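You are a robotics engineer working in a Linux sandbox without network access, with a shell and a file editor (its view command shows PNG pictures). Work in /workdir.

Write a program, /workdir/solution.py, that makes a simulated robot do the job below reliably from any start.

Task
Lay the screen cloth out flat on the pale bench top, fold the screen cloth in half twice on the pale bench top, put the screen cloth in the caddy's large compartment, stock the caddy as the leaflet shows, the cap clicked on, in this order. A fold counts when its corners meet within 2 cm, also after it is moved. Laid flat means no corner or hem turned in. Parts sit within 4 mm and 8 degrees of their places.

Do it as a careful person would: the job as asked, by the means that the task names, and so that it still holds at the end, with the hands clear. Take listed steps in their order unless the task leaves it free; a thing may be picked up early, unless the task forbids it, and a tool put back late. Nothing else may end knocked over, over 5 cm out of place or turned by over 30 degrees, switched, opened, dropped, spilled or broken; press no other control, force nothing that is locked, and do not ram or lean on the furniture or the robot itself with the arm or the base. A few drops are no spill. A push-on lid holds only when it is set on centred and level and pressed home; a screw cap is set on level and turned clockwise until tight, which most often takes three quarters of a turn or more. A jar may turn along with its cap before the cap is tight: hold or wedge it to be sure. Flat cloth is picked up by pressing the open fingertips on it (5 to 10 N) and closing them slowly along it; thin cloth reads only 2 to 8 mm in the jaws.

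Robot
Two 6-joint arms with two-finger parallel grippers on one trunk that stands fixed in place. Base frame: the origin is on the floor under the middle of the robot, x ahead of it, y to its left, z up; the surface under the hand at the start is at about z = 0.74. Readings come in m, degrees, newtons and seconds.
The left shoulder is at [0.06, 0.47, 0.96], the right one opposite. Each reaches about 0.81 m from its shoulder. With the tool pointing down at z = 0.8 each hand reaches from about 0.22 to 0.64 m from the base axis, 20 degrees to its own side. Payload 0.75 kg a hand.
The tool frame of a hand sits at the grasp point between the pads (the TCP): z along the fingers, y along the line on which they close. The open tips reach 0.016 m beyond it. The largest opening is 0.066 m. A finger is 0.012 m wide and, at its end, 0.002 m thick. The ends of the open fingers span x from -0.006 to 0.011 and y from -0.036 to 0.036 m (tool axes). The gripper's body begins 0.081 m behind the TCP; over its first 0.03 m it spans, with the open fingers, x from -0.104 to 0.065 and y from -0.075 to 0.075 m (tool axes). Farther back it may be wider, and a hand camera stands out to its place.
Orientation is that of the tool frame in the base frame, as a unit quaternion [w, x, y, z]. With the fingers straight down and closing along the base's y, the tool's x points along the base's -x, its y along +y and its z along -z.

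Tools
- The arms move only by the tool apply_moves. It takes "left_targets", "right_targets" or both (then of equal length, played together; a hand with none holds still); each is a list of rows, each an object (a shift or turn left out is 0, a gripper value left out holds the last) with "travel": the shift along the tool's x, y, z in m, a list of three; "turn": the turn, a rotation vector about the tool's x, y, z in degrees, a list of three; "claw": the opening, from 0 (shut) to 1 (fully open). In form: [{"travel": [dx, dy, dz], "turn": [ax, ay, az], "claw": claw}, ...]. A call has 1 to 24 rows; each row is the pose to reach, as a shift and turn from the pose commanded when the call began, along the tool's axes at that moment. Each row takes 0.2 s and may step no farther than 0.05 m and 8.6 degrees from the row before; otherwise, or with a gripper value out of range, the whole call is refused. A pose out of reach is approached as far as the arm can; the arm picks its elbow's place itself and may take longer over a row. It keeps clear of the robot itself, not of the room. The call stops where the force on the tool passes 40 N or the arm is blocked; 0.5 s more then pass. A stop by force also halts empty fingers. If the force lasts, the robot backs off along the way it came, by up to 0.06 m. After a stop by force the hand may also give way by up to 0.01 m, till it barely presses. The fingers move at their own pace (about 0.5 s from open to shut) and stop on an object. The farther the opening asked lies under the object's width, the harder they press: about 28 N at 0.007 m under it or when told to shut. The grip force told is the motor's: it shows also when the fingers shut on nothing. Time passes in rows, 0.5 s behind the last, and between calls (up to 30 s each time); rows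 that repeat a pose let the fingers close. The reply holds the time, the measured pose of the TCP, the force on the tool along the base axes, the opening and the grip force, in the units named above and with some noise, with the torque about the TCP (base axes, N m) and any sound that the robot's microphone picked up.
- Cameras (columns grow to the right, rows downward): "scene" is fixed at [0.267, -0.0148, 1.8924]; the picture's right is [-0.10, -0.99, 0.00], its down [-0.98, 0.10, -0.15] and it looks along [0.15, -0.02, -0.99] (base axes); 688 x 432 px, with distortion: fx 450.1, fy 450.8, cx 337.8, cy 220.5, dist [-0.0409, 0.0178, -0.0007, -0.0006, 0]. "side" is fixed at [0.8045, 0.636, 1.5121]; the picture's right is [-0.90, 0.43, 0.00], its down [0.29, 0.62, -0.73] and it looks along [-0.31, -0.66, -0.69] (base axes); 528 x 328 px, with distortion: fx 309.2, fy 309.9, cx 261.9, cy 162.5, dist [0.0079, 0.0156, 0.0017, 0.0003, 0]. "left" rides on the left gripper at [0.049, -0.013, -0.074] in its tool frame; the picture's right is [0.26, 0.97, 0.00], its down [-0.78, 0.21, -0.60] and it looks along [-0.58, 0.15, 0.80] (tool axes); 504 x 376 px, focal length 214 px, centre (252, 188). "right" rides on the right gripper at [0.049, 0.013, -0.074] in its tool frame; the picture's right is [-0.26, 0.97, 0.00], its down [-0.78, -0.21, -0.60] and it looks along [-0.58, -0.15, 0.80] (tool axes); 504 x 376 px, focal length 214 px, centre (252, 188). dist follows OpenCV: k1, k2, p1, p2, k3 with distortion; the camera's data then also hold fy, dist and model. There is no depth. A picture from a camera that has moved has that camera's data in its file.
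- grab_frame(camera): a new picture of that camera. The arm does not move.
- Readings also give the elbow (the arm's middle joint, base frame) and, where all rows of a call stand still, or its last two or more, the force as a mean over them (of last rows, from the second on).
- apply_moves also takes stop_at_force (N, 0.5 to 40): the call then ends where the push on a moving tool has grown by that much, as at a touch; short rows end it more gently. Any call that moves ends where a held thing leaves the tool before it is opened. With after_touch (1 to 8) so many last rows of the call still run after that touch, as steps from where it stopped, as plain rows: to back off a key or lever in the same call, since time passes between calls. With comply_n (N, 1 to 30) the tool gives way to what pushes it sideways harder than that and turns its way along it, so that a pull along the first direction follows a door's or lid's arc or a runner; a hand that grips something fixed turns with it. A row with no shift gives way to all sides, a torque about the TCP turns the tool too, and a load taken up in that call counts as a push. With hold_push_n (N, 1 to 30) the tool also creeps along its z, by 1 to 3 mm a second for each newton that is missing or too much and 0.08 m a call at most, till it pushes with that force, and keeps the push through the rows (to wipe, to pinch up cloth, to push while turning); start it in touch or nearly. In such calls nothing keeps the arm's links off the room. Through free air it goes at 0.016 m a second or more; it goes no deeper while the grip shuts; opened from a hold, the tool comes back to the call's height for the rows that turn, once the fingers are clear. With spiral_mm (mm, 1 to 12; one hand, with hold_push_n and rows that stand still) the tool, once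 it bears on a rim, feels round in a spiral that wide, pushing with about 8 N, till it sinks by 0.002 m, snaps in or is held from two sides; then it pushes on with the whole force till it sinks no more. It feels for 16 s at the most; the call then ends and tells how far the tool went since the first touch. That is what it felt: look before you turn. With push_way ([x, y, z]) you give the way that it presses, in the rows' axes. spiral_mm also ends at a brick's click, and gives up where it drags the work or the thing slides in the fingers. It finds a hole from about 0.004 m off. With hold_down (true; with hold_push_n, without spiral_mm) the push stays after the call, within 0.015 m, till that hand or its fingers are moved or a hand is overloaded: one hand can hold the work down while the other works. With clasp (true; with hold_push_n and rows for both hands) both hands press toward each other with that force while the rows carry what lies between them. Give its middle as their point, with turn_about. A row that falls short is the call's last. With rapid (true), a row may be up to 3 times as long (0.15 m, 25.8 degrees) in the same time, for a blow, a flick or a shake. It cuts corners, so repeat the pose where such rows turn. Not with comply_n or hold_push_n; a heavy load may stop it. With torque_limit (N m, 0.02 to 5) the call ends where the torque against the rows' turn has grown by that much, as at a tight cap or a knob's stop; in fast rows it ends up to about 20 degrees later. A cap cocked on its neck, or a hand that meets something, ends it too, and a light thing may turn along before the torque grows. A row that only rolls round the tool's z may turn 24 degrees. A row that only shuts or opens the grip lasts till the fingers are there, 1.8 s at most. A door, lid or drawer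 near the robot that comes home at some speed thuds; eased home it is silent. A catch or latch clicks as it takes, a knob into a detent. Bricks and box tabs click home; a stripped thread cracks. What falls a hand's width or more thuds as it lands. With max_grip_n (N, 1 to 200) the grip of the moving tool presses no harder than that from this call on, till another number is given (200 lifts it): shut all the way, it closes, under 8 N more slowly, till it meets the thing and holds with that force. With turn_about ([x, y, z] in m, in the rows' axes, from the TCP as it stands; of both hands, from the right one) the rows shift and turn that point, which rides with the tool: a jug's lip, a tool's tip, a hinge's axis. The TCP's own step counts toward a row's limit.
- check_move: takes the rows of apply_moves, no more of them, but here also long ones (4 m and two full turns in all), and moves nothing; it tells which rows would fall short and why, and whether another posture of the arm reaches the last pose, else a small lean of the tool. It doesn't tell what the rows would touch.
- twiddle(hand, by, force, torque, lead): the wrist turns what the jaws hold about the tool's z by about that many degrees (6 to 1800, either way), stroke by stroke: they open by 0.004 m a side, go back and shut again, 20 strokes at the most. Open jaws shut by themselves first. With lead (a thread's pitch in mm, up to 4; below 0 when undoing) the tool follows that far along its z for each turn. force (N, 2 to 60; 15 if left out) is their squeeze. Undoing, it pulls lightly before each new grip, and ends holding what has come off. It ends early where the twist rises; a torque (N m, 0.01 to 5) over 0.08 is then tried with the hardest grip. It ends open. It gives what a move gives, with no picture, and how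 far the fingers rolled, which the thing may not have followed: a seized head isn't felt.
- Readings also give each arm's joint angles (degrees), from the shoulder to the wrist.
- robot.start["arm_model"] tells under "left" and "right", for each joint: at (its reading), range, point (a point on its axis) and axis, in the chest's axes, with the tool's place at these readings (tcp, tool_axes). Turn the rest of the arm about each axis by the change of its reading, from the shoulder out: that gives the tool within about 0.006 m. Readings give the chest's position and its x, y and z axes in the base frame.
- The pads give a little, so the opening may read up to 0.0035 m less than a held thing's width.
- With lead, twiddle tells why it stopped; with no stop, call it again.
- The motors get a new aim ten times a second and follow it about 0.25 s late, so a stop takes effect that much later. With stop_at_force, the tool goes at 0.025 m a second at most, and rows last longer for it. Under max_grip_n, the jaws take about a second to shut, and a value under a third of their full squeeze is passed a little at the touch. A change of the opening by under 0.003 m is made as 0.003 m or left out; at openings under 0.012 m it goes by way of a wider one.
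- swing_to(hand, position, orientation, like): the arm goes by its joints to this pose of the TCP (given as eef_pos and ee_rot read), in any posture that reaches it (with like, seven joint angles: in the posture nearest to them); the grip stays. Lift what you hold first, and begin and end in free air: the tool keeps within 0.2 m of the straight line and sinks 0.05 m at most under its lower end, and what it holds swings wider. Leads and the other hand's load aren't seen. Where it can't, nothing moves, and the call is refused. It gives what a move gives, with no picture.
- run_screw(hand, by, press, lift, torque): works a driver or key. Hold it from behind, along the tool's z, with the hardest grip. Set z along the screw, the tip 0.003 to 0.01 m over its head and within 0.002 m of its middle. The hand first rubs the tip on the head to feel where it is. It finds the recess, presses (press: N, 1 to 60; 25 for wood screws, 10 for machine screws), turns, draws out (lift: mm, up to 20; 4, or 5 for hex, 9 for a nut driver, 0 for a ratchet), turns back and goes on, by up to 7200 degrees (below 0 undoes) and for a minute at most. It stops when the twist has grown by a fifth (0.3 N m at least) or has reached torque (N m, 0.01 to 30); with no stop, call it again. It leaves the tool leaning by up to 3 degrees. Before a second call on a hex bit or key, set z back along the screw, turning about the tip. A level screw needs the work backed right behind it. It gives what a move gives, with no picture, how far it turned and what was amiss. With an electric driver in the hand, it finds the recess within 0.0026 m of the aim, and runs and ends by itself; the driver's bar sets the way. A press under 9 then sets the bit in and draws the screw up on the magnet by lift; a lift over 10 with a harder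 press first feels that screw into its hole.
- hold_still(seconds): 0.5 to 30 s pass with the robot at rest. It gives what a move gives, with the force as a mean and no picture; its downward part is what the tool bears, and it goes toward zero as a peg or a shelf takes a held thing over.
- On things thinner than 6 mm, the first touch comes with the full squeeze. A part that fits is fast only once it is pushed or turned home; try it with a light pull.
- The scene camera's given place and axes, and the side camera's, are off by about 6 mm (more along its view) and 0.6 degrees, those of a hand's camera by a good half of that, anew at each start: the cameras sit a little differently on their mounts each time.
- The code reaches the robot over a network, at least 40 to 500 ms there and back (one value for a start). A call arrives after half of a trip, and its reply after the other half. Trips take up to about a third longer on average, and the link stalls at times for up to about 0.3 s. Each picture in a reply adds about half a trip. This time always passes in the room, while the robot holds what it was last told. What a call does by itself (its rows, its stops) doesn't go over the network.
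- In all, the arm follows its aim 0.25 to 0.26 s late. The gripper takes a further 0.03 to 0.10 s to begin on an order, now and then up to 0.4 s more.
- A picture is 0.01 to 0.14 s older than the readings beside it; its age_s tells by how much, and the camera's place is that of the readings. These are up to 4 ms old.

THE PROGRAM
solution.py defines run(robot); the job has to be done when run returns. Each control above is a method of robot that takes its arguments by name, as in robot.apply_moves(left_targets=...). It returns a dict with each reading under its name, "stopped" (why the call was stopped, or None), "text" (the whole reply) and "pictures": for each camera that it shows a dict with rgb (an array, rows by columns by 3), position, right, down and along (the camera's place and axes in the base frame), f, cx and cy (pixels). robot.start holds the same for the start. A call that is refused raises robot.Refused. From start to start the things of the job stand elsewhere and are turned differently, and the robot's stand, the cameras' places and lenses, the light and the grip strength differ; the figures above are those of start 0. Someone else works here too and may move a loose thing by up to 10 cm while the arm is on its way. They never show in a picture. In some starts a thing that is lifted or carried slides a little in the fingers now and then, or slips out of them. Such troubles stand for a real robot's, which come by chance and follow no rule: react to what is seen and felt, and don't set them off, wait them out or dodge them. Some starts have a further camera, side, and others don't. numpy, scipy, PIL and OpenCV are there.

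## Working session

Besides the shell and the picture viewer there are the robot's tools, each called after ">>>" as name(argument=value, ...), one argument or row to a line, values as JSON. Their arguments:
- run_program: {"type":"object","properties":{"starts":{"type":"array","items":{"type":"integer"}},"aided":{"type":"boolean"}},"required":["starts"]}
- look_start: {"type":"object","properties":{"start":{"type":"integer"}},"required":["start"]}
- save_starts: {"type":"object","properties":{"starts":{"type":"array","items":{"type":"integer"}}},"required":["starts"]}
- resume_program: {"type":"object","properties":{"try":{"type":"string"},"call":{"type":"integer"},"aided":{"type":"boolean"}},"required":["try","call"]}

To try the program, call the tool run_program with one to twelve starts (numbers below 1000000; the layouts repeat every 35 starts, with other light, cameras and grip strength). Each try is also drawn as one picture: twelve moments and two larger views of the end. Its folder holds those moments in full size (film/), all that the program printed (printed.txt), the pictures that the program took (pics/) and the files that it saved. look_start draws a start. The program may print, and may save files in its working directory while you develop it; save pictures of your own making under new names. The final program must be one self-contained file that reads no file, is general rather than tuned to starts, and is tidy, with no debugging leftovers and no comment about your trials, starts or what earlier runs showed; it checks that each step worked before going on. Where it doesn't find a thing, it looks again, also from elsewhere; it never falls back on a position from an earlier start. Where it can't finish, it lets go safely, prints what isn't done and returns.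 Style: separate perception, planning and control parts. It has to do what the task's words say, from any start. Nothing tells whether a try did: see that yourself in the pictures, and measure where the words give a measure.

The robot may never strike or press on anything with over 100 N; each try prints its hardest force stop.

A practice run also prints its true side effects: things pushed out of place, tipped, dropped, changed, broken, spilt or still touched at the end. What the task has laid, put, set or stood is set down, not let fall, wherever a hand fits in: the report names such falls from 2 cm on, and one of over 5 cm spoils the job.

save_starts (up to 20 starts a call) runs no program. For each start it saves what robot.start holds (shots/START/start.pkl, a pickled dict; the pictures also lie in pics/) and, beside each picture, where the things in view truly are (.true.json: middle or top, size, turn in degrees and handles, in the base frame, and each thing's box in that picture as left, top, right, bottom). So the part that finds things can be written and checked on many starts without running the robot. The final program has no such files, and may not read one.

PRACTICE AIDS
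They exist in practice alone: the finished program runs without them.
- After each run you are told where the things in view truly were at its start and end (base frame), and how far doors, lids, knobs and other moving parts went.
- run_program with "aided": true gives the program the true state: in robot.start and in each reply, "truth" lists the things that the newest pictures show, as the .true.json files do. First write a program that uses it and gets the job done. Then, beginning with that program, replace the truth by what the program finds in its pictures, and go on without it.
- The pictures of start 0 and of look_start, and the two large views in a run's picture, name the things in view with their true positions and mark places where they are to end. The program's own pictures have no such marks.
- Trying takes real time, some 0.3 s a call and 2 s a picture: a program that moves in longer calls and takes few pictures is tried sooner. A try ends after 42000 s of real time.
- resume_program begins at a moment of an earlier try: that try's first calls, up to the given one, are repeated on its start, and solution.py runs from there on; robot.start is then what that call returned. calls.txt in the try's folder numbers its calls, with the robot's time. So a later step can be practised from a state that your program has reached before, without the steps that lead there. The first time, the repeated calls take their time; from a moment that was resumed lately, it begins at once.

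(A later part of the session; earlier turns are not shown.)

View /workdir/view/a.png

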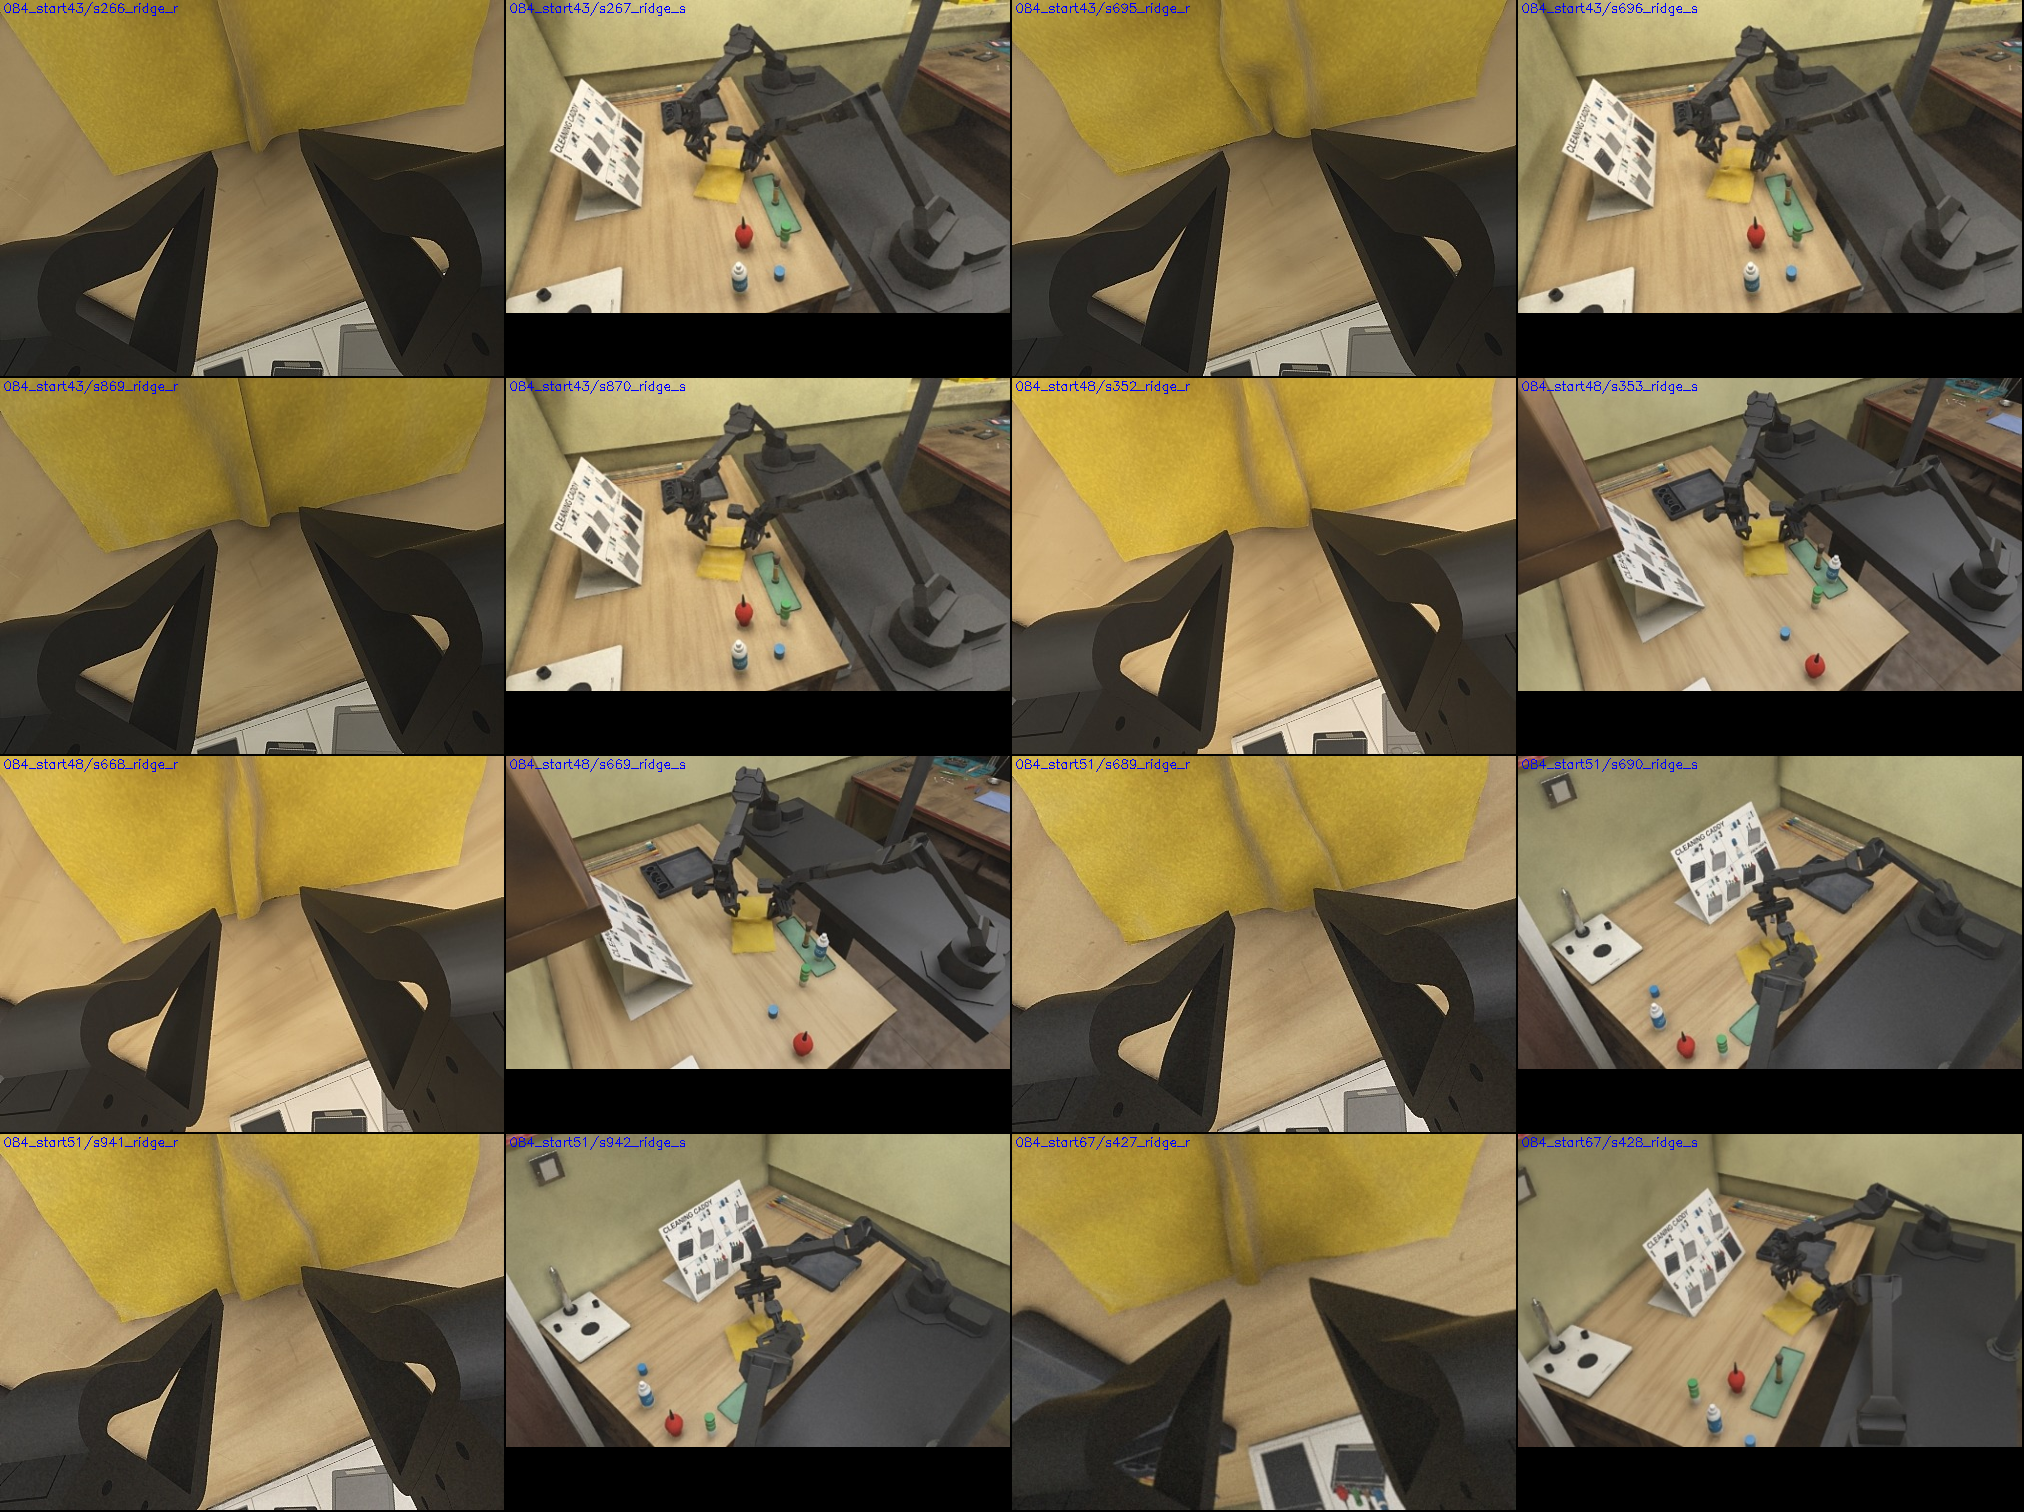

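```bash
cd /workdir/dev; cat a42.py; python3 a42.py 084; cat a44.py; cat a23.py | head -30
```

```text
from a23 import *
for run in sys.argv[1:]:
  for d in sorted(glob.glob('/workdir/runs/%s_start*'%run)):
    L=open(d+'/log.txt').read().split('\n'); last=None
    for i,l in enumerate(L):
        if m:=re.search(r'\] f(\d+) area',l): last=int(m[1])
        if m:=re.search(r'DID k \[(.*)\]',l):
            p=np.array(eval(m[1]))/1000; out=''
            for f in (last,last+1):
                g=glob.glob(d+'/c*_f%d.pkl'%f)
                if not g: continue
                D=pickle.load(open(g[0],'rb')); o=Outline(D['outline']); C=np.array(D['truth']['screen cloth']['own_corners'])
                F=o.full_corners(); c=F[length(F-p).argmin()]; k=length(C[:,:2]-c).argmin(); u=unit(c-o.middle)
                out+=' | c%d miss %4.1f in %3.0f side %3.0f z %2.0f'%(k,-1000*o.depth(c)[0],1000*(c-C[k,:2])@u,1000*(c-C[k,:2])@[-u[1],u[0]],1000*C[k,2]-740)
            print(d.split('/')[-1],'f%-3d'%last,out)
084_start41 f11   | c3 miss 10.5 in  15 side   6 z 16 | c3 miss  5.3 in   3 side  -2 z  5
084_start41 f12   | c0 miss  7.6 in   8 side  -6 z 14 | c0 miss  2.0 in   3 side  -2 z 10
084_start41 f14   | c3 miss  5.2 in   3 side  -2 z  5 | c3 miss 11.6 in   9 side  -2 z  3
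084_start41 f15   | c0 miss  3.7 in   5 side  -3 z 12 | c0 miss  1.6 in   2 side  -1 z 10
084_start41 f31   | c3 miss 12.9 in   9 side  -1 z  8 | c3 miss 14.6 in  11 side   2 z  1
084_start41 f38   | c3 miss 11.0 in   9 side   2 z  1 | c3 miss 15.4 in  13 side   2 z  1
084_start41 f45   | c1 miss 16.8 in  24 side  -0 z  1 | c1 miss 17.8 in  28 side   3 z  1
084_start41 f46   | c3 miss  7.8 in  11 side  -2 z 13 | c3 miss 18.0 in  17 side  -4 z  1
084_start41 f55   | c1 miss 14.3 in  23 side  -6 z 17 | c1 miss  1.8 in  -2 side   0 z  4
084_start41 f56   | c3 miss 10.3 in   7 side   0 z  5 | c3 miss  5.8 in   2 side   3 z  1
084_start41 f58   | c1 miss  2.0 in  -2 side   0 z  4 | c1 miss  2.8 in   0 side  -3 z  3
084_start41 f59   | c0 miss  4.4 in   2 side   2 z  1 | c0 miss  2.3 in  -1 side   4 z  2
084_start43 f7    | c3 miss -0.1 in  -3 side  -3 z  4 | c3 miss  3.8 in   0 side  -7 z  1
084_start43 f8    | c0 miss  4.0 in   3 side   0 z  1 | c0 miss  3.5 in   3 side   0 z  1
084_start43 f38   | c3 miss  5.3 in   6 side  -4 z  4 | c3 miss  6.3 in   6 side  -4 z  1
084_start43 f40   | c0 miss  3.2 in  -0 side  -4 z  3 | c0 miss  3.1 in  -2 side  -8 z  2
084_start43 f41   | c3 miss  6.2 in   6 side  -4 z  1 | c3 miss  7.3 in   7 side  -3 z  1
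084_start43 f53   | c3 miss  2.6 in   1 side  -3 z  7 | c3 miss  6.4 in   3 side  -2 z  1
084_start43 f54   | c2 miss  6.3 in   6 side   0 z  1 | c2 miss  6.1 in   6 side   4 z  1
084_start44 f7    | c0 miss  9.3 in   4 side   8 z 15 | c0 miss -1.6 in  -7 side  -3 z 10
084_start44 f15   | c3 miss  4.8 in   0 side   2 z  3 | c3 miss 15.7 in   9 side   7 z  1
084_start44 f16   | c2 miss  1.4 in  -4 side  -6 z  8 | c2 miss -3.5 in -10 side  -8 z  4
084_start44 f33   | c3 miss 23.9 in  20 side   8 z  1 | c3 miss  7.8 in   4 side  10 z  2
084_start44 f34   | c3 miss  7.8 in   4 side  10 z  2 | c3 miss  2.9 in  -2 side  -0 z  4
084_start44 f36   | c0 miss  5.6 in   3 side   4 z 12 | c0 miss  7.7 in   4 side  -2 z  1
084_start44 f37   | c3 miss  4.4 in  -0 side  -1 z  4 | c3 miss  4.8 in   1 side   1 z  5
084_start44 f52   | c2 miss  6.9 in   0 side  -3 z  1 | c2 miss  7.6 in   1 side  -1 z  1
084_start46 f10   | c1 miss  9.5 in  11 side  -5 z 14 | c1 miss  6.1 in   6 side  -0 z  5
084_start46 f12   | c3 miss  4.0 in  -4 side -12 z 18 | c3 miss -1.6 in -11 side  -7 z  6
084_start46 f13   | c2 miss  3.1 in   0 side  -3 z  1 | c2 miss  5.0 in   2 side  -4 z  2
084_start46 f30   | c0 miss  5.4 in  -1 side   1 z  1 | c0 miss  8.9 in   3 side  -3 z  1
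084_start46 f31   | c3 miss  0.6 in   0 side  -4 z  9 | c3 miss  0.8 in  -4 side  -7 z  2
084_start47 f13   | c2 miss -0.8 in  -7 side  -2 z  7 | c2 miss  1.4 in  -4 side  -3 z  8
084_start47 f14   | c3 miss  3.0 in   1 side   0 z  1 | c3 miss -1.5 in  -4 side  -0 z  1
084_start47 f28   | c3 miss 15.7 in  42 side  -1 z  3 | c3 miss 18.0 in  46 side   3 z  4
084_start47 f41   | c3 miss 17.7 in  38 side  -2 z  1 | c3 miss 21.8 in  39 side   6 z  1
084_start47 f48   | c3 miss 20.3 in  35 side  -2 z 14 | c3 miss  7.8 in   8 side   1 z 14
084_start47 f49   | c3 miss  7.8 in   8 side   1 z 14 | c3 miss  4.6 in   5 side  -1 z 10
084_start47 f51   | c0 miss  2.3 in  -3 side  -0 z  5 | c0 miss  1.7 in  -4 side  -1 z  3
084_start47 f52   | c3 miss  5.9 in   5 side   0 z 11 | c3 miss  6.7 in   6 side   1 z  8
084_start48 f13   | c3 miss  5.7 in  13 side   7 z 11 | c3 miss  8.1 in  13 side   3 z  7
084_start48 f14   | c2 miss  2.1 in  -5 side   9 z  1 | c2 miss  4.3 in  -6 side  14 z  1
084_start48 f38   | c0 miss  6.7 in   7 side   7 z  1 | c0 miss  5.4 in   7 side   6 z  1
084_start48 f39   | c3 miss  1.0 in  -7 side   6 z  3 | c3 miss  1.8 in  -7 side   8 z  3
084_start50 f14   | c1 miss  6.2 in  -0 side   0 z  6 | c1 miss  7.0 in   2 side  -1 z  1
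084_start50 f16   | c3 miss  4.1 in   1 side   5 z  1 | c3 miss  5.8 in   3 side   5 z  3
084_start50 f17   | c2 miss  5.3 in  -3 side   4 z  1 | c2 miss  6.0 in  -1 side   4 z  1
084_start50 f32   | c1 miss 13.5 in  25 side  -2 z  1 | c1 miss 22.1 in  31 side  -4 z  1
084_start50 f39   | c1 miss 13.9 in  22 side   4 z 12 | c1 miss 17.3 in  26 side   8 z 12
084_start50 f44   | c1 miss 16.0 in  26 side  -2 z  1 | c1 miss 20.0 in  33 side  -2 z  1
084_start50 f51   | c1 miss 17.6 in  29 side  -6 z  1 | c1 miss 21.4 in  36 side   1 z  3
084_start50 f57   | c1 miss 12.7 in  24 side   6 z 12 | c1 miss  6.9 in  10 side   2 z 13
084_start50 f58   | c1 miss  6.9 in  10 side   2 z 13 | c1 miss  5.4 in   8 side   4 z 13
084_start50 f60   | c1 miss  5.5 in   8 side   5 z 13 | c1 miss  5.9 in   9 side   2 z 13
084_start50 f61   | c2 miss  1.9 in  -4 side   1 z  6 | c2 miss  2.1 in  -6 side   4 z  3
084_start51 f13   | c3 miss  8.7 in   8 side  -1 z  9 | c3 miss 12.5 in  12 side  -3 z 10
084_start51 f19   | c3 miss  7.0 in   2 side  -4 z  1 | c3 miss 16.9 in  13 side  -3 z  1
084_start51 f20   | c1 miss  7.2 in   5 side  -3 z  1 | c1 miss  8.6 in   5 side  -1 z  1
084_start51 f25   | c2 miss  7.9 in   1 side  -2 z  1 | c2 miss  5.9 in  -2 side  -4 z  1
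084_start51 f33   | c1 miss  7.2 in   0 side  -0 z 10 | c1 miss 10.1 in   3 side  -2 z  9
084_start51 f34   | c3 miss 10.3 in  16 side   0 z 14 | c3 miss  6.4 in   7 side   2 z 11
084_start51 f36   | c2 miss  5.5 in   0 side  -2 z  2 | c2 miss  6.6 in   1 side  -4 z  1
084_start51 f37   | c3 miss  5.5 in   6 side   3 z 11 | c3 miss  7.6 in   8 side   1 z 10
084_start51 f54   | c1 miss 13.7 in  16 side  -2 z 17 | c1 miss  6.7 in   2 side  -7 z  9
084_start51 f55   | c1 miss  6.7 in   2 side  -7 z  9 | c1 miss  8.0 in   2 side  -7 z  9
084_start51 f57   | c3 miss  5.4 in   5 side  -2 z 10 | c3 miss  6.3 in   3 side  -5 z  5
084_start56 f18   | c1 miss 20.3 in  21 side   5 z 23 | c1 miss 18.7 in  18 side   0 z 24
084_start56 f19   | c3 miss  6.0 in   4 side  -1 z  1 | c3 miss  6.0 in   4 side  -2 z  1
084_start56 f35   | c0 miss  6.1 in   1 side   1 z  1 | c0 miss 11.1 in   8 side  -0 z  1
084_start56 f36   | c3 miss  3.0 in  -1 side  -5 z  6 | c3 miss  6.8 in   2 side  -3 z  1
084_start56 f52   | c1 miss 13.7 in  13 side  -3 z 18 | c1 miss  8.9 in   7 side  -0 z  4
084_start56 f53   | c1 miss  8.9 in   7 side  -0 z  4 | c1 miss  8.4 in   7 side   1 z  4
084_start59 f12   | c0 miss  7.3 in  10 side   3 z  1 | c0 miss  3.5 in   6 side   3 z  1
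084_start59 f13   | c2 miss  9.1 in  -1 side  -5 z  1 | c2 miss  9.1 in   0 side  -3 z  1
084_start59 f18   | c2 miss  8.8 in  -1 side  -5 z  1 | c2 miss  6.3 in  -3 side  -4 z  1
084_start59 f20   | c3 miss  3.8 in  -2 side   7 z  1 | c3 miss 14.7 in   8 side  13 z  1
084_start59 f21   | c2 miss  6.4 in  -3 side  -4 z  1 | c2 miss  3.1 in  -7 side  -3 z  1
084_start59 f52   | c0 miss  2.9 in  -2 side   6 z  1 | c0 miss  6.6 in   0 side   3 z  1
084_start59 f53   | c3 miss  5.3 in  -5 side  -6 z  1 | c3 miss  5.4 in  -5 side  -7 z  1
084_start64 f10   | c1 miss 13.9 in  23 side   3 z  1 | c1 miss 21.7 in  31 side   1 z  2
084_start64 f11   | c3 miss 21.2 in  19 side   5 z  1 | c3 miss 17.1 in  15 side   3 z  1
084_start64 f12   | c3 miss 17.1 in  15 side   3 z  1 | c3 miss 26.1 in  34 side  -0 z  1
084_start64 f17   | c1 miss 13.0 in  18 side  -2 z 13 | c1 miss  4.6 in  -1 side   4 z  6
084_start64 f18   | c3 miss 18.1 in  23 side  -0 z 20 | c3 miss  5.6 in   7 side  -3 z  8
084_start64 f20   | c1 miss  4.7 in  -0 side   4 z  6 | c1 miss  5.9 in   0 side   3 z  5
084_start64 f21   | c2 miss  2.9 in  -3 side  -1 z  1 | c2 miss  3.6 in  -3 side   0 z  1
084_start67 f17   | c3 miss  9.0 in   4 side   5 z 10 | c3 miss  6.9 in   3 side   4 z  9
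084_start67 f18   | c3 miss  6.9 in   3 side   4 z  9 | c3 miss  5.6 in   3 side   3 z  4
084_start67 f20   | c2 miss  3.3 in  -3 side   0 z  2 | c2 miss  5.1 in  -2 side  -2 z  3
084_start67 f21   | c1 miss  0.7 in  -3 side  -4 z  1 | c1 miss -0.6 in  -3 side  -4 z  2
from a23 import *
R=[]
I=lambda a:' '.join('%3d'%round(1000*x) for x in np.ravel(a))
for run in sys.argv[1:]:
  for d in sorted(glob.glob('/workdir/runs/%s_start*'%run)):
    L=open(d+'/log.txt').read().split('\n'); last=None; flat=None
    for i,l in enumerate(L):
        if m:=re.search(r'\] f(\d+) area',l): last=int(m[1])
        if 'STEP lay' in l: flat=last
        if m:=re.search(r'pinched (.*)',l): P=eval(m[1])
        if m:=re.search(r'STEP fold it in half (True|False)',l):
            D=[pickle.load(open(glob.glob(d+'/c*_f%d.pkl'%f)[0],'rb')) for f in (flat,last)]
            o=Outline(D[0]['outline']); C,E=[np.array(x['truth']['screen cloth']['own_corners']) for x in D]
            a,b=[np.array(P[s][0])/1000 for s in SIDES]; u=unit(b-a); v=np.array([-u[1],u[0]])
            r=np.argsort(C[:,:2]@u); f=lambda i:C[i,:2]@v; k=sorted(r[:2],key=f)+sorted(r[2:],key=f)  # Lnear Lfar Rnear Rfar
            F=o.full_corners(); F=F[cdist(C[k,:2],F).argmin(1)]
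            o2=Outline(D[1]['outline']); U=unit((E[k[2]]+E[k[3]]-E[k[0]]-E[k[1]])[:2]); V=np.array([-U[1],U[0]]); V*=np.sign((E[:,:2].mean(0)-o2.middle)@V)
            G=[E[k[1]]-E[k[0]],E[k[3]]-E[k[2]]]; g=max(length(x) for x in G)
            F2=o2.full_corners(); sd=np.sort(length(F2-np.roll(F2,1,0)))
            R.append((g,'%-7s%s %2d | v %s | in %s | z %s | miss %s | d %s ; %s | out %s dg %s miss %s'%(d.split('/')[-1].replace('start',''),m[1][0],1000*g,I(abs((C[k,:2]-a)@v)),I(((F-C[k,:2])*unit(F-o.middle)).sum(1)),I(C[k,2]-.74),I(-o.depth(F)),*[I([x[:2]@U,x[:2]@V,x[2]]) for x in G],I(sd),I(length(F2[:2]-F2[2:]).max()),I(-o2.depth(F2).min()))))
for r in sorted(R): print(r[1])
from fake import *
import lib,time,glob,pickle,re,sys
lib.log=lambda *a:None; lib.mm=lambda a:np.round(1000*np.asarray(a,float)).astype(int).tolist()
def loadc(f):
    d=pickle.load(open(f,'rb')); b=fake_bench(0,0); b.corner=d['corner']; b.tray=replace(TRAY,middle=d['tray'][0],yaw=d['tray'][1]); b.caddy=replace(CADDY,middle=d['caddy'][0],yaw=d['caddy'][1])
    b.loose={BRUSH:resting(BRUSH,b.tray.middle,BENCH_Z+LINING)}; b.cloth=Outline(d['outline'])
    v=d['view']; V=View.__new__(View); V.rgb=v['rgb']; V.pose=Pose(v['place'],v['axes']); V.focal=v['focal']; V.centre=v['centre']; V.distortion=v['dist']; V.cache={}; V.hidden=v['hidden']; V.joints=None
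    return b,V,d
def files(run): return sorted(glob.glob('/workdir/runs/%s_start*/c*.pkl'%run),key=lambda f:(int(re.search(r'start(\d+)',f)[1]),int(re.search(r'/c(\d+)',f)[1])))
if __name__=='__main__':
  for f in files('041')[::2]:
    b,V,d=loadc(f); t=time.time(); g=plan_deep_hold(ERR,b,d['held'].reshape(-1,2),0); H=whole_hems(b.cloth,d['held'].reshape(-1,2))
    if b.cloth.share<0.68 and not g: continue
    out='%s:%s %.2f hems %s'%(re.search(r'start(\d+)',f)[1],f.split('_')[-1][:-4],b.cloth.share,[round(float(c),1) for c,_ in H[:4]])
    if g:
        paths,key=raising_bar(ERR,b,g); start,tw=bar_between(g); ways=TOWARDS if (b.cloth.middle-start[:2])@direction(start[3]+90)>0 else AWAY
        key[4]=0.265; P=plan_bar_lay(ERR,b,key,tw,0.22,ways,sheet_shape(0.265,0.22,0.115),[(0,0.067),(0,0.058),(-0.035,0.008),(-0.035,0.002)])
        out+=' %s %s'%('near' if ways is TOWARDS else 'far',P and (P[1],[(lib.mm(P[0][s][-1].tip[:2]),round(float(P[0][s][-1].axes[2,1]),2)) for s in SIDES]))
    t1=time.time()-t; t=time.time(); F=b.cloth.frame()
    if b.cloth.share>0.68: out+=' pulls %s'%[bool(plan_pull(ERR,b,c)) for c in (F[::2],F[1::2])]
    print(out,'%.1f %.1f'%(t1,time.time()-t))
  b,V,d=loadc(glob.glob('/workdir/runs/041_start1/c*_f2.pkl')[0]); c=d['truth']['swab tube']['centre']; p=V.project(np.array([c[0],c[1],0.83])).round().astype(int)
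  T=tints(V)[p[1]-7:p[1]+8:2,p[0]-7:p[0]+8:2]; np.set_printoptions(precision=2,suppress=True,linewidth=200); print(V.rgb[p[1],p[0]]); print(T[3:5,2:6].reshape(-1,3).T); print(TUBE)
```

```bash
cd /workdir/src; cat 33_plan_cloth.py
```

```text
# ======================================================================================
# Planning: spreading the cloth
# ======================================================================================

DEEP_INSET, DEEP_OPENING = 0.052, 0.045       # of pinches that leave the hem beyond them flat
HEM_GAP = CLOTH_SIDE - 0.024      # between two pinches at the ends of a hem
TOWARDS = {180 + turn: (turn / 25) ** 2 for turn in range(-40, 41, 10)}
AWAY = {turn: (turn / 25) ** 2 for turn in range(-40, 41, 10)}


def tip_spot(cloth, tip, ridge, slack, inset=0.027):
    return Spot(cloth.points[tip] - inset * cloth.outward(tip), ridge, slack)


def hem_spots(cloth, tips, deeper):
    """Spots by two tips. At a square corner the pinch lies close to the side, clear of the hem between them."""
    ends = cloth.points[list(tips)]
    full = np.array([cloth.full_corner(tip) for tip in tips])
    ends = np.where(length(full - ends)[:, None] < 0.009, (full + ends) / 2, ends)
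    along = unit(ends[1] - ends[0])
    inward = np.array([-along[1], along[0]]) * np.sign(np.cross(np.r_[along, 0], np.r_[cloth.middle - ends[0], 0])[2])
    spots = []
    for tip, end, way in zip(tips, ends, (along, -along)):
        spot, square = tip_spot(cloth, tip, heading(along), 75), end + (0.013 + deeper / 3) * way + (0.023 + deeper) * inward
        spots.append(replace(spot, place=square) if cloth.depth(square)[0] > 0.009 else spot)
    return spots


def tip_doubt(cloth, tip):
    """What speaks against a tip of the outline being one of the cloth's corners."""
    near, far = cloth.angles(0.018)[tip], cloth.angles(0.045)[tip]
    return (max(near - 105, 0) / 18) ** 2 + (max(far - 100, 0) / 22) ** 2


def tip_pairs(cloth, last_held):
    """Pairs of tips with what speaks against them: the ends of a hem are best, opposite corners next."""
    pairs = []
    for tips in itertools.combinations(cloth.tips()[:8], 2):
        ends = cloth.points[list(tips)]
        span = length(ends[1] - ends[0])
        hem = ((span - 0.287) / (0.022 if span > 0.287 else 0.04)) ** 2 + min((cloth.bulge(*tips) / 0.025) ** 2, 2.5)
        diagonal = 3.5 + ((span - 0.4) / 0.07) ** 2 + 10 * (cloth.share > 0.62)
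        held = (cdist(ends, last_held) < 0.06).any(1).sum()
        pairs.append((min(hem, diagonal) + sum(tip_doubt(cloth, tip) for tip in tips) + (0, 0.5, 8)[held], tips))
    return sorted(pairs, key=lambda pair: pair[0])


def plan_two_hands(errors, bench, last_held, deeper):
    """The best two pinches for stretching the cloth; or None. Deeper inside a corner they take its upper layer only."""
    cloth, solids = bench.cloth, bench.solids()
    best = (7.0 if cloth.share < 0.35 else 10.0 if cloth.share < 0.62 else 14.0, None)
    for cost, tips in tip_pairs(cloth, last_held):
        for order in (tips, tips[::-1]) if cost < best[0] else ():
            for grips in itertools.islice(pinch_pairs(errors, hem_spots(cloth, order, deeper), solids), 6):
                total = cost + 0.3 * sum(grip.cost for grip in grips.values())
                if total < best[0] and paths_clear(raising_bar(errors, bench, grips)[0], solids):
                    best = total, grips
    log('pairs', [(round(float(c), 1), mm(cloth.points[t[0]]), mm(cloth.points[t[1]])) for c, t in tip_pairs(cloth, last_held)[:3]], 'best %.1f' % best[0])  #D
    return best[1]


def raising_bar(errors, bench, grips):
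    """Paths that lift the cloth by two pinches and bring it before the robot, and the bar's key there."""
    key, twists = bar_between(grips, 0.035)
    top = np.array([bench.corner[0] / 2 + 0.31, bench.work_area().middle[1] / 2 + 0.05, BENCH_Z + 0.34, -90, key[4]])
    halfway = np.r_[0.6 * key[:2] + 0.2 * (bench.cloth.middle + top[:2]), BENCH_Z + 0.2, key[3:]]
    return bar_paths(errors, [key, halfway, top], twists), top


def plan_bar_lay(errors, bench, key, twists, trail, tilts=(0, 0)):
    """Paths that take a cloth that hangs from two hands down to the bench, and their heading; None if there are none."""
    best = np.inf, None
    for cost, end, way in trail.sites(bench, SIDES, key[4])[:30]:
        keys = trail.keys(end, way, wrap(way, 180) - 90, key[4])
        over = np.r_[keys[0, :2], max(keys[0, 2], min(key[2], keys[0, 2] + 0.03)), keys[0, 3:]]
        last = bar_paths(errors, keys[[-1, -1]], twists, tilts) if cost < best[0] else None
        cost += sum((path[-1].axes[2, 1] / 0.08) ** 2 for path in last.values()) if last else np.inf
        if cost < best[0] and paths_clear(paths := bar_paths(errors, [key, over, *keys], twists, tilts), bench.solids()):
            best = cost, (paths, way)
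            log('site', mm(end), way, 'cost %.1f' % cost)  #D
    return best[1]


def whole_hems(cloth, last_held):
    """The ends of the stretches of outline that look like whole hems, with what speaks against each; best first."""
    if cloth.share > 0.7:
        frame = cloth.frame()
        hems = [(frame[[k - 1, k]], 0.0) for k in range(4)]
    else:
        hems = [(cloth.points[list(tips)], 1 + sum(tip_doubt(cloth, tip) for tip in tips))
                for tips in itertools.combinations(cloth.tips()[:8], 2)]
    rated = []
    for ends, doubt in hems:
        doubt += ((length(ends[1] - ends[0]) - 0.29) / 0.015) ** 2 + ((np.minimum(cloth.depth(ends), 0) / 0.02) ** 2).sum()
        doubt += (abs(cloth.depth(np.linspace(*ends, 9)[2:-2])).max() / 0.012) ** 2
        rated.append((doubt + 3.0 * (cdist(ends, last_held) < 0.09).any(1).all(), ends))
    return sorted(rated, key=lambda hem: hem[0])


def deep_spots(cloth, ends, tries):
    """Spots by the two sides, so far inside a hem that a flap of cloth is left beyond the fingers."""
    along = unit(ends[1] - ends[0])
    inward = unit(cloth.middle - ends[0] - along * (along @ (cloth.middle - ends[0])))
    spots = []
    for end, way in zip(ends, (along, -along)):
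        places = end + (DEEP_INSET + 0.003 * tries) * inward + np.arange(-0.02, 0.06, 0.002)[:, None] * way
        inside = np.min([cloth.depth(places + off * inward) for off in (-0.02, 0, 0.02)], axis=0) > 0.015 + 0.004 * tries
        spots += [Spot(place, heading(along), 15, DEEP_OPENING) for place in places[inside][:1]]
    return spots


def plan_deep_hold(errors, bench, last_held, tries):
    """Pinches well inside a hem that lies out whole; or None."""
    best, solids = (5.0, None), bench.solids()
    for doubt, ends in whole_hems(bench.cloth, last_held):
        spots = deep_spots(bench.cloth, ends, tries) if doubt < best[0] else []
        for order in (spots, spots[::-1]) if len(spots) == 2 else ():
            for grips in itertools.islice(pinch_pairs(errors, order, solids), 6):
                cost = doubt + 0.5 * sum(grip.cost for grip in grips.values())
                if cost < best[0] and paths_clear(raising_bar(errors, bench, grips)[0], solids):
                    best = cost, grips
    log('hems', [(round(float(c), 1), mm(e.mean(0))) for c, e in whole_hems(bench.cloth, last_held)[:4]], 'best %.1f' % best[0])  #D
    return best[1]


def presses_at(errors, bench, rim, inward, shift):
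    """The ways for shut fingers to press on the cloth just inside a point of its rim and shift it, best first."""
    places = rim + np.arange(0.02, 0.1, 0.004)[:, None] * inward
    found, solids = [], bench.solids()
    for place in places[bench.cloth.depth(places) > 0.017][:7:3]:
        for turn in (0, -40, 40, -80, 80) if len(found) < 3 else ():
            yaw = heading(place - SHOULDER[errors.side][:2]) + turn
            tilt = max(level_tilt(errors.side, at_height(at, BENCH_Z - 0.005), yaw) for at in (place, place + shift))
            options = (Pinch(place, yaw, tilt + more, 0.0, ((tilt + more) / 30) ** 2 + (length(place - rim) / 0.04) ** 2 + (turn / 200) ** 2)
                       for more in (0, 15, -15))
            found += itertools.islice((press for press in options if press.possible(errors, solids)
                                       and replace(press, place=place + shift).possible(errors, solids)), 1)
    return sorted(found, key=lambda press: press.cost)


def plan_draw(errors, bench, options):
    """The best of some options (cost, two points of the rim, the ways in from them, their shifts): its points,
    and the hands' presses and shifts; or None."""
    best = np.inf, None
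    for (cost, *ends), order in itertools.product(sorted(options, key=lambda option: option[0]), (1, -1)):
        ways = [presses_at(errors[side], bench, *end) if cost < best[0] else [] for side, *end in zip(SIDES[::order], *ends)]
        for pair in itertools.product(*ways):
            total, presses = cost + pair[0].cost + pair[1].cost, dict(zip(SIDES[::order], pair))
            if total < best[0] and both_fit(errors, presses):
                best = total, (ends[0], presses, dict(zip(SIDES[::order], ends[2])))
    return best[1]


def slack_lines(cloth):
    """Lines across the cloth that are too short, each with its lack. A pull along the weave cannot do harm,
    but a diagonal must not be drawn longer than the weave allows, or it rises in a ridge."""
    frame, weave = cloth.frame(), cloth.weave()
    spans = length(weave[:, :, 1] - weave[:, :, 0])
    diagonal = length(np.minimum(spans.max(1), CLOTH_SIDE - 0.002))
    lines = [(ends, CLOTH_SIDE - span) for ends, span in zip(weave.reshape(-1, 2, 2), spans.flat) if span < CLOTH_SIDE - 0.009]
    return lines + [(ends, min(lack, 0.06)) for ends in (frame[::2], frame[1::2]) if (lack := diagonal - length(ends[1] - ends[0])) > 0.006]


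def plan_pull(errors, bench, in_vain):
    """How to pull the cloth taut along a slack line, unless such a line has been pulled in vain; or None."""
    options = []
    for (ends, lack), share in itertools.product(slack_lines(bench.cloth), (0.5, 0.3, 0.7, 0.1, 0.9)):
        inward = unit(ends[::-1] - ends)
        shifts = -inward * (lack * np.array([[share], [1 - share]]) + 0.01)
        cramped = ((np.maximum(0.02 - room_at(bench, ends + shifts), 0) / 0.015) ** 2).sum()
        if all(abs(inward[0] @ unit(other[1] - other[0])) < 0.9 for other in in_vain):
            options.append((cramped + abs(share - 0.5) - lack / 0.008, ends, inward, shifts))
    log('slack', [(mm(e.mean(0)), round(float(heading(e[1] - e[0]))), round(1000 * l)) for e, l in slack_lines(bench.cloth)])  #D
    return plan_draw(errors, bench, options)


def pinning(grip, pin, outward, opening, lift):
    """The pose in which one fingertip is on the cloth at pin, and the other so far outwards and so high above it."""
    dip = np.degrees(np.arcsin(lift / opening))
    return replace(grip, place=pin + opening / 2 * outward).dipping(heading(-outward), dip).above(lift / 2)


def plan_stroke(errors, bench, corner):
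    """How to take the curl out of a corner. One finger pins the cloth; the other sweeps out over the corner, comes down
    on its tip, and arches it the other way and back. Give the hand, its first grip, and its poses and openings; or None."""
    outward, solids = unit(corner - bench.cloth.middle), bench.solids()
    width = np.clip(0.004 - 2 * bench.cloth.depth(corner)[0], 0.034, 0.058)
    pin, options = corner - (width + 0.006) * outward, []
    openings = np.r_[0.006 + (width - 0.006) * eased(9), [width] * 4, np.interp(range(1, 12), (0, 5, 6, 11), (width, 0.012, 0.012, width))]
    lifts = np.r_[np.minimum(0.2 * openings[:9], 0.0065), np.linspace(0.005, 0, 3), [0] * 12]
    for side in SIDES:
        for grip in pinches(errors[side], Spot(pin + width / 2 * outward, heading(outward) + 90, 15, width), solids):
            start = replace(grip, place=pin + 0.003 * outward, opening=0.006).dipping(heading(-outward), 11.5)
            if start.possible(errors[side], solids):
                options.append((side, start, [pinning(grip, pin, outward, *row) for row in zip(openings, lifts)], openings))
    return min(options, key=lambda option: option[1].cost, default=None)


def plan_slide(errors, bench):
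    """How to draw a flat cloth by its leading hem to where it has more room; or None."""
    frame, options = bench.cloth.frame(), []
    room = lambda shift: min(room_at(bench, bench.cloth.points + shift).min(), 0.015)
    for k, turn, way in itertools.product(range(4), (-45, 0, 45), (0.015, 0.03, 0.045)):
        corners = frame[[k - 1, k]]
        ahead = direction(heading(corners.mean(0) - bench.cloth.middle) + turn)
        if room(way * ahead) > room(0) + 0.005:
            options.append(((0.015 - room(way * ahead)) / 0.002 + abs(turn) / 45 + way / 0.03,
                            corners, unit(bench.cloth.middle - corners), np.array([(way + 0.008) * ahead] * 2)))
    return plan_draw(errors, bench, options)


def sheet_shape(gap, hang, ahead=0.035):
    """The outline of a cloth that trails behind a bar: a triangle behind a long bar, else a rectangle."""
    half = gap / 2 + 0.012
    back = 0.03 if gap > 0.33 else half
    return [(ahead, half), (-hang, back), (-hang, -back), (ahead, -half)]


def on_floor(bench, spot):
    """The spot, raised if it lies in the caddy or on the tray."""
    return replace(spot, floor=BENCH_Z + 2 * LINING * (bench.floor_at(spot.place) > BENCH_Z))


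def inner_spots(bench):
    """Spots well inside a cloth whose tips no hand can get at."""
    cloth = bench.cloth
    places = np.vstack([cloth.middle, (cloth.middle + cloth.points[::len(cloth.points) // 6]) / 2])
    return [on_floor(bench, Spot(place, 0, 90, 0.045)) for place in places[(cloth.depth(places) > 0.015) & (bench.floor_at(places) > 0)]]


def plan_one_hand(errors, bench, last_held, tries):
    """A pinch at a tip, and a path that lets the cloth hang from it and lays it out as a strip; or None."""
    cloth, solids, options = bench.cloth, bench.solids(), []
    tips = cloth.tips(widest=170)
    for tip, side in itertools.product(tips[:8], SIDES):
        spot = on_floor(bench, tip_spot(cloth, tip, heading(cloth.outward(tip)), 60, 0.025 + 0.006 * min(tries, 3)))
        held_before = len(last_held) and length(last_held - spot.place).min() < 0.04
        merit = length(cloth.points[tip] - cloth.middle) / 0.05 - tip_doubt(cloth, tip) - 3 * held_before
        options += [(0.3 * grip.cost - merit, side, grip) for grip in pinches(errors[side], spot, solids)[:3]]
    for spot, side in itertools.product(inner_spots(bench) if not options else (), SIDES):
        options += [(grip.cost, side, grip) for grip in pinches(errors[side], spot, solids)[:1]]
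    hang = 0.385
    for _, side, grip in sorted(options, key=lambda option: option[0]):
        trail = Trail(paying_out(hang, 0.012), [(0.02, 0), (-0.25, 0.07), (-hang, 0), (-0.25, -0.07)],
                      {-MIRROR[side] * way: ((way - 70) / 25) ** 2 for way in range(30, 101, 10)})
        for _, end, way in trail.sites(bench, [side])[:12]:
            top = at_height(cloth.middle, BENCH_Z + hang + 0.13)
            yaw = heading(end - SHOULDER[side][:2]) if abs(wrap(grip.yaw - heading(top - SHOULDER[side]))) < 100 else grip.yaw
            keys = trail.keys(end, way, yaw, 0)
            rising = [grip.key(0.035), grip.key(0.09), [*(grip.place + top[:2]) / 2, BENCH_Z + 0.2, grip.yaw, 0], [*top, yaw, 0],
                      [*(keys[0, :2] + top[:2]) / 2, top[2] - 0.02, yaw, 0]]
            paths = {side: hand_path(errors[side], filled_in([*rising, *keys]))}
            if paths_clear(paths, solids):
                log('strip', side, mm(grip.place), round(grip.yaw), grip.tilt, mm(end), way)  #D
                return {side: grip}, paths
    return None
```

```bash
cd /workdir/runs; grep -n "corners" 084_start50/log.txt | tail -8 | cut -c1-220; grep -n "corners" 084_start56/log.txt | grep -B2 -A3 ridge | cut -c1-220; ls 084_start50 | tail -22; cd ../dev;  rm -f ../view/a.png; H=0.11 python3 z.py 4 '084_start50/s*ridge_r*' '084_start50/c9[3-9]*.pkl' '084_start56/s*ridge_r*' '084_start56/c7[0-3]*.pkl'
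```

```text
484:[900 t2026] f60 corners [[266, 18, 741], [548, 33, 753], [577, -251, 746], [293, -270, 741]] gaps [283, 411, 289, 286, 396, 285] open 0.98 top 0.753 
490:[911 t2056] f61 corners [[266, 18, 741], [546, 34, 753], [577, -250, 746], [294, -269, 741]] gaps [281, 411, 288, 286, 394, 284] open 0.97 top 0.753 
494:[921 t2081] f62 corners [[268, 18, 741], [548, 33, 754], [579, -249, 743], [295, -270, 741]] gaps [281, 410, 289, 284, 395, 285] open 0.97 top 0.754 
507:[936 t2117] f63 corners [[582, 32, 741], [572, 25, 756], [416, -216, 754], [414, -208, 751]] gaps [19, 299, 293, 287, 282, 9] open 0.51 top 0.756 
519:[950 t2145] ridge corners [[549, 22, 741], [538, 18, 756], [408, -176, 755], [406, -168, 752]] gaps [19, 243, 238, 234, 228, 9] open 0.43 top 0.779 
521:[961 t2169] f64 corners [[519, -3, 742], [507, -11, 759], [522, -22, 741], [498, -12, 741]] gaps [22, 19, 23, 26, 20, 26] open 0.27 top 0.759 
526:[972 t2196] f65 corners [[524, -94, 744], [516, -107, 760], [534, -108, 741], [508, -107, 741]] gaps [22, 17, 21, 26, 21, 26] open 0.27 top 0.76 
533:[983 t2222] f66 corners [[536, -354, 751], [523, -365, 763], [543, -363, 745], [531, -356, 745]] gaps [21, 13, 8, 27, 22, 14] open 0.27 top 0.763 
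331:[689 t1555] f37 corners [[612, 62, 741], [333, 55, 741], [352, -238, 746], [636, -217, 741]] gaps [279, 397, 280, 294, 407, 285] open 0.98 top 0.752 
344:[705 t1597] f38 corners [[568, 35, 744], [579, 28, 754], [455, -237, 742], [458, -229, 747]] gaps [16, 295, 286, 293, 284, 10] open 0.51 top 0.757 
358:[719 t1626] ridge corners [[533, 3, 744], [542, -8, 754], [460, -188, 742], [461, -179, 746]] gaps [17, 204, 196, 198, 189, 10] open 0.39 top 0.8 
360:[731 t1657] f39 corners [[535, -23, 748], [545, -24, 758], [544, -18, 743], [542, -42, 741]] gaps [14, 11, 21, 16, 25, 24] open 0.26 top 0.764 
365:[742 t1684] f40 corners [[546, -53, 748], [553, -46, 758], [547, -43, 744], [559, -58, 741]] gaps [14, 11, 16, 16, 22, 19] open 0.26 top 0.761 
370:[745 t1687] f41 corners [[546, -53, 748], [553, -46, 758], [547, -43, 744], [559, -58, 741]] gaps [14, 11, 16, 16, 22, 19] open 0.26 top 0.761 
s822_f53_top.jpg
s841_f54_top.jpg
s853_f55_top.jpg
s865_f56_top.jpg
s877_f57_top.jpg
s888_f58_top.jpg
s898_f59_top.jpg
s900_f60_top.jpg
s911_f61_top.jpg
s921_f62_top.jpg
s936_f63_top.jpg
s949_ridge_r.jpg
s950_ridge_s.jpg
s961_f64_top.jpg
s972_f65_top.jpg
s983_f66_top.jpg
solution.py
st1_319.pkl
st1_901.pkl
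st2_937.pkl
st3_973.pkl
st4_984.pkl
```

View /workdir/view/a.png

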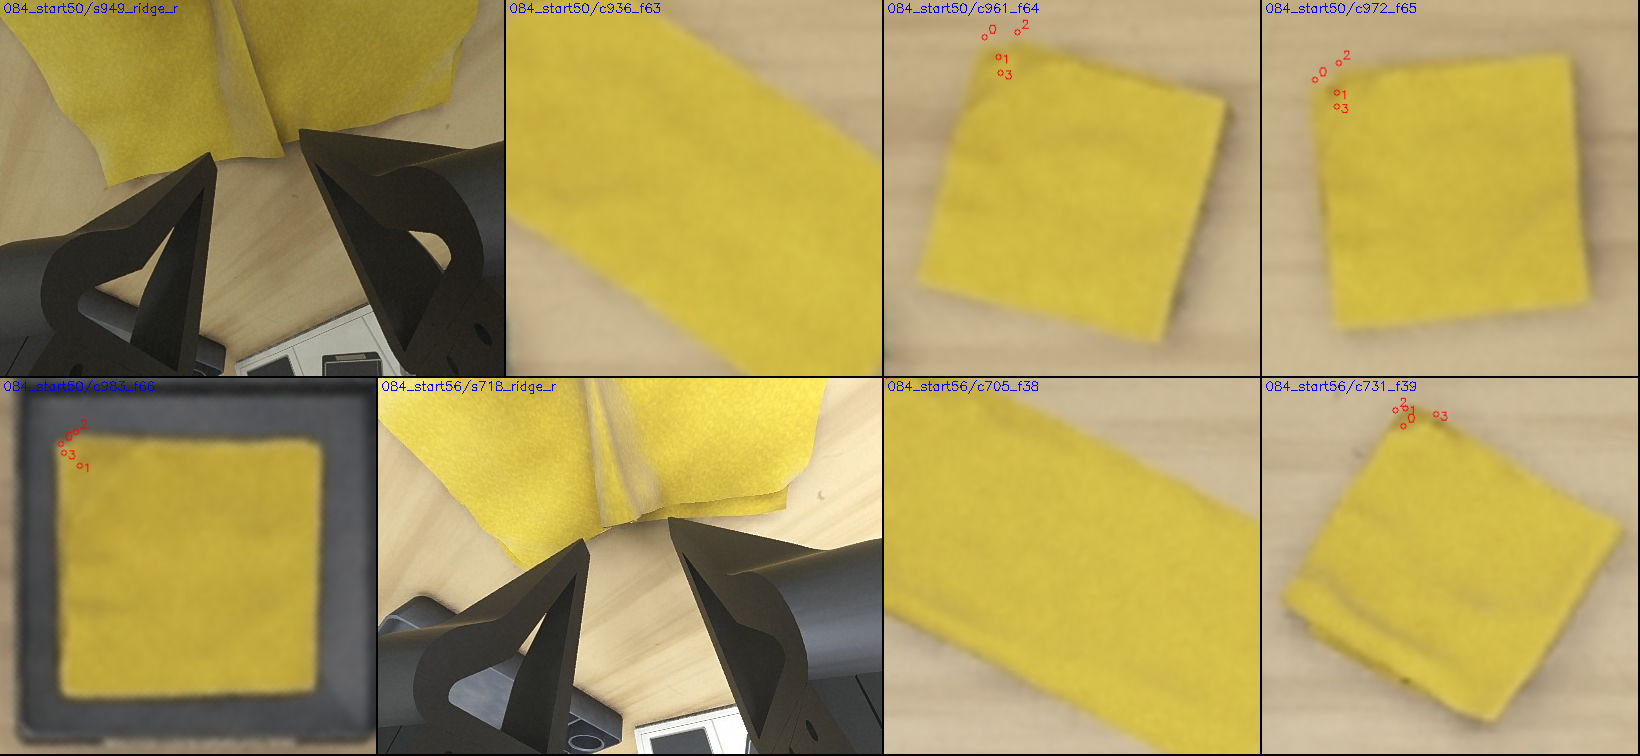

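```bash
cd /workdir/dev; ls -d ../runs/0[6-8]*_start* | sed 's/.*runs.//' | tr '\n' ' '; echo; python3 sum6.py 067; for r in 068 069 070 071 072 073 074 075 076 077 078 079 080 081 082 083; do python3 f2.py $r | cut -c1-150; done
```

```text
060_start20 061_start20 062_start20 063_start20 064_start20 065_start20 066_start12 066_start21 066_start23 066_start25 066_start26 066_start27 066_start28 066_start30 066_start31 066_start32 066_start34 066_start6 067_start36 067_start38 067_start39 067_start40 067_start42 067_start45 067_start48 067_start49 067_start52 067_start54 067_start56 067_start57 068_start52 069_start52 070_start52 071_start52 072_start52 073_start52 074_start52 075_start52 076_start52 077_start52 078_start45 079_start45 080_start45 081_start45 082_start45 083_start45 084_start41 084_start43 084_start44 084_start46 084_start47 084_start48 084_start50 084_start51 084_start56 084_start59 084_start64 084_start67 
36 | FLAT@1338 F1-52 FLAT@2221 FLAT@2416 F1-36
38 | FLAT@557 F1-5 FLAT@916 F1+5 F2+25>24 C+11 AGAIN@1111 FLAT@2370 F1+10 F2-28>29
39 | FLAT@762 F1+11 F2-74>74 FLAT@1997 F1+22 F2-34>34
40 | 
42 | FLAT@730 F1+11 F2+17>13 C+7 AGAIN@931 FLAT@1344 F1+10 F2-55>55 FLAT@2249 F1+22 F2-79>79
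45 | 
48 | FLAT@504 F1+5 F2-16>15 FLAT@1385 F1+5 F2-40>40
49 | FLAT@543 F1+10 F2+21>21 C+22 AGAIN@747 FLAT@1366 F1+8 F2-45>45
52 | FLAT@390 F1+3 F2-43>43 FLAT@965 F1+8 F2-23>21 FLAT@2003 F1-22
54 | FLAT@980 F1+5 XF2(rs have not caught the ridge) FLAT@1473 F1+4 F2-20>15
56 | <run_path>.Trouble: the cameras could not be calibrated on the bench t
57 | FLAT@1292 F1+7 F2-21>21 FLAT@1961 F1+11 F2-85>85
52 189 [327.2, -59.0] -17 [27, -8] [[344.7, -77.5], [458.3, -95.5]] -99: P31 h31 h41 
52 189 [341.5, -63.7] -18 [30, -7] [[344.7, -77.5], [458.3, -95.5]] -99: P44 h44 h44/48 
      u [141 148 149 148] v [73 67 67 68] z [1 4 9 12] max 14 top 0.754 share 1.01 [150.0, 152.4]
      u [144 151 150 147] v [72 68 67 69] z [1 4 10 12] max 12 top 0.754 share 1.02 [149.5, 154.4]
      u [148 149 147 141] v [75 74 73 75] z [5 6 15 15] max 12 top 0.759 share 1.00 [149.6, 150.5]
45 507 [403.2, -54.1] -25 [30, -7] [[342.7, -104.5], [456.3, -122.5]] -99: P32 h32 h32/42 
      u [142 148 150 150] v [75 70 62 70] z [1 2 2 14] max 16 top 0.754 share 1.02 [150.7, 151.0]
      u [147 151 153 149] v [74 69 61 70] z [1 2 3 15] max 16 top 0.755 share 1.02 [149.8, 153.3] OK
```

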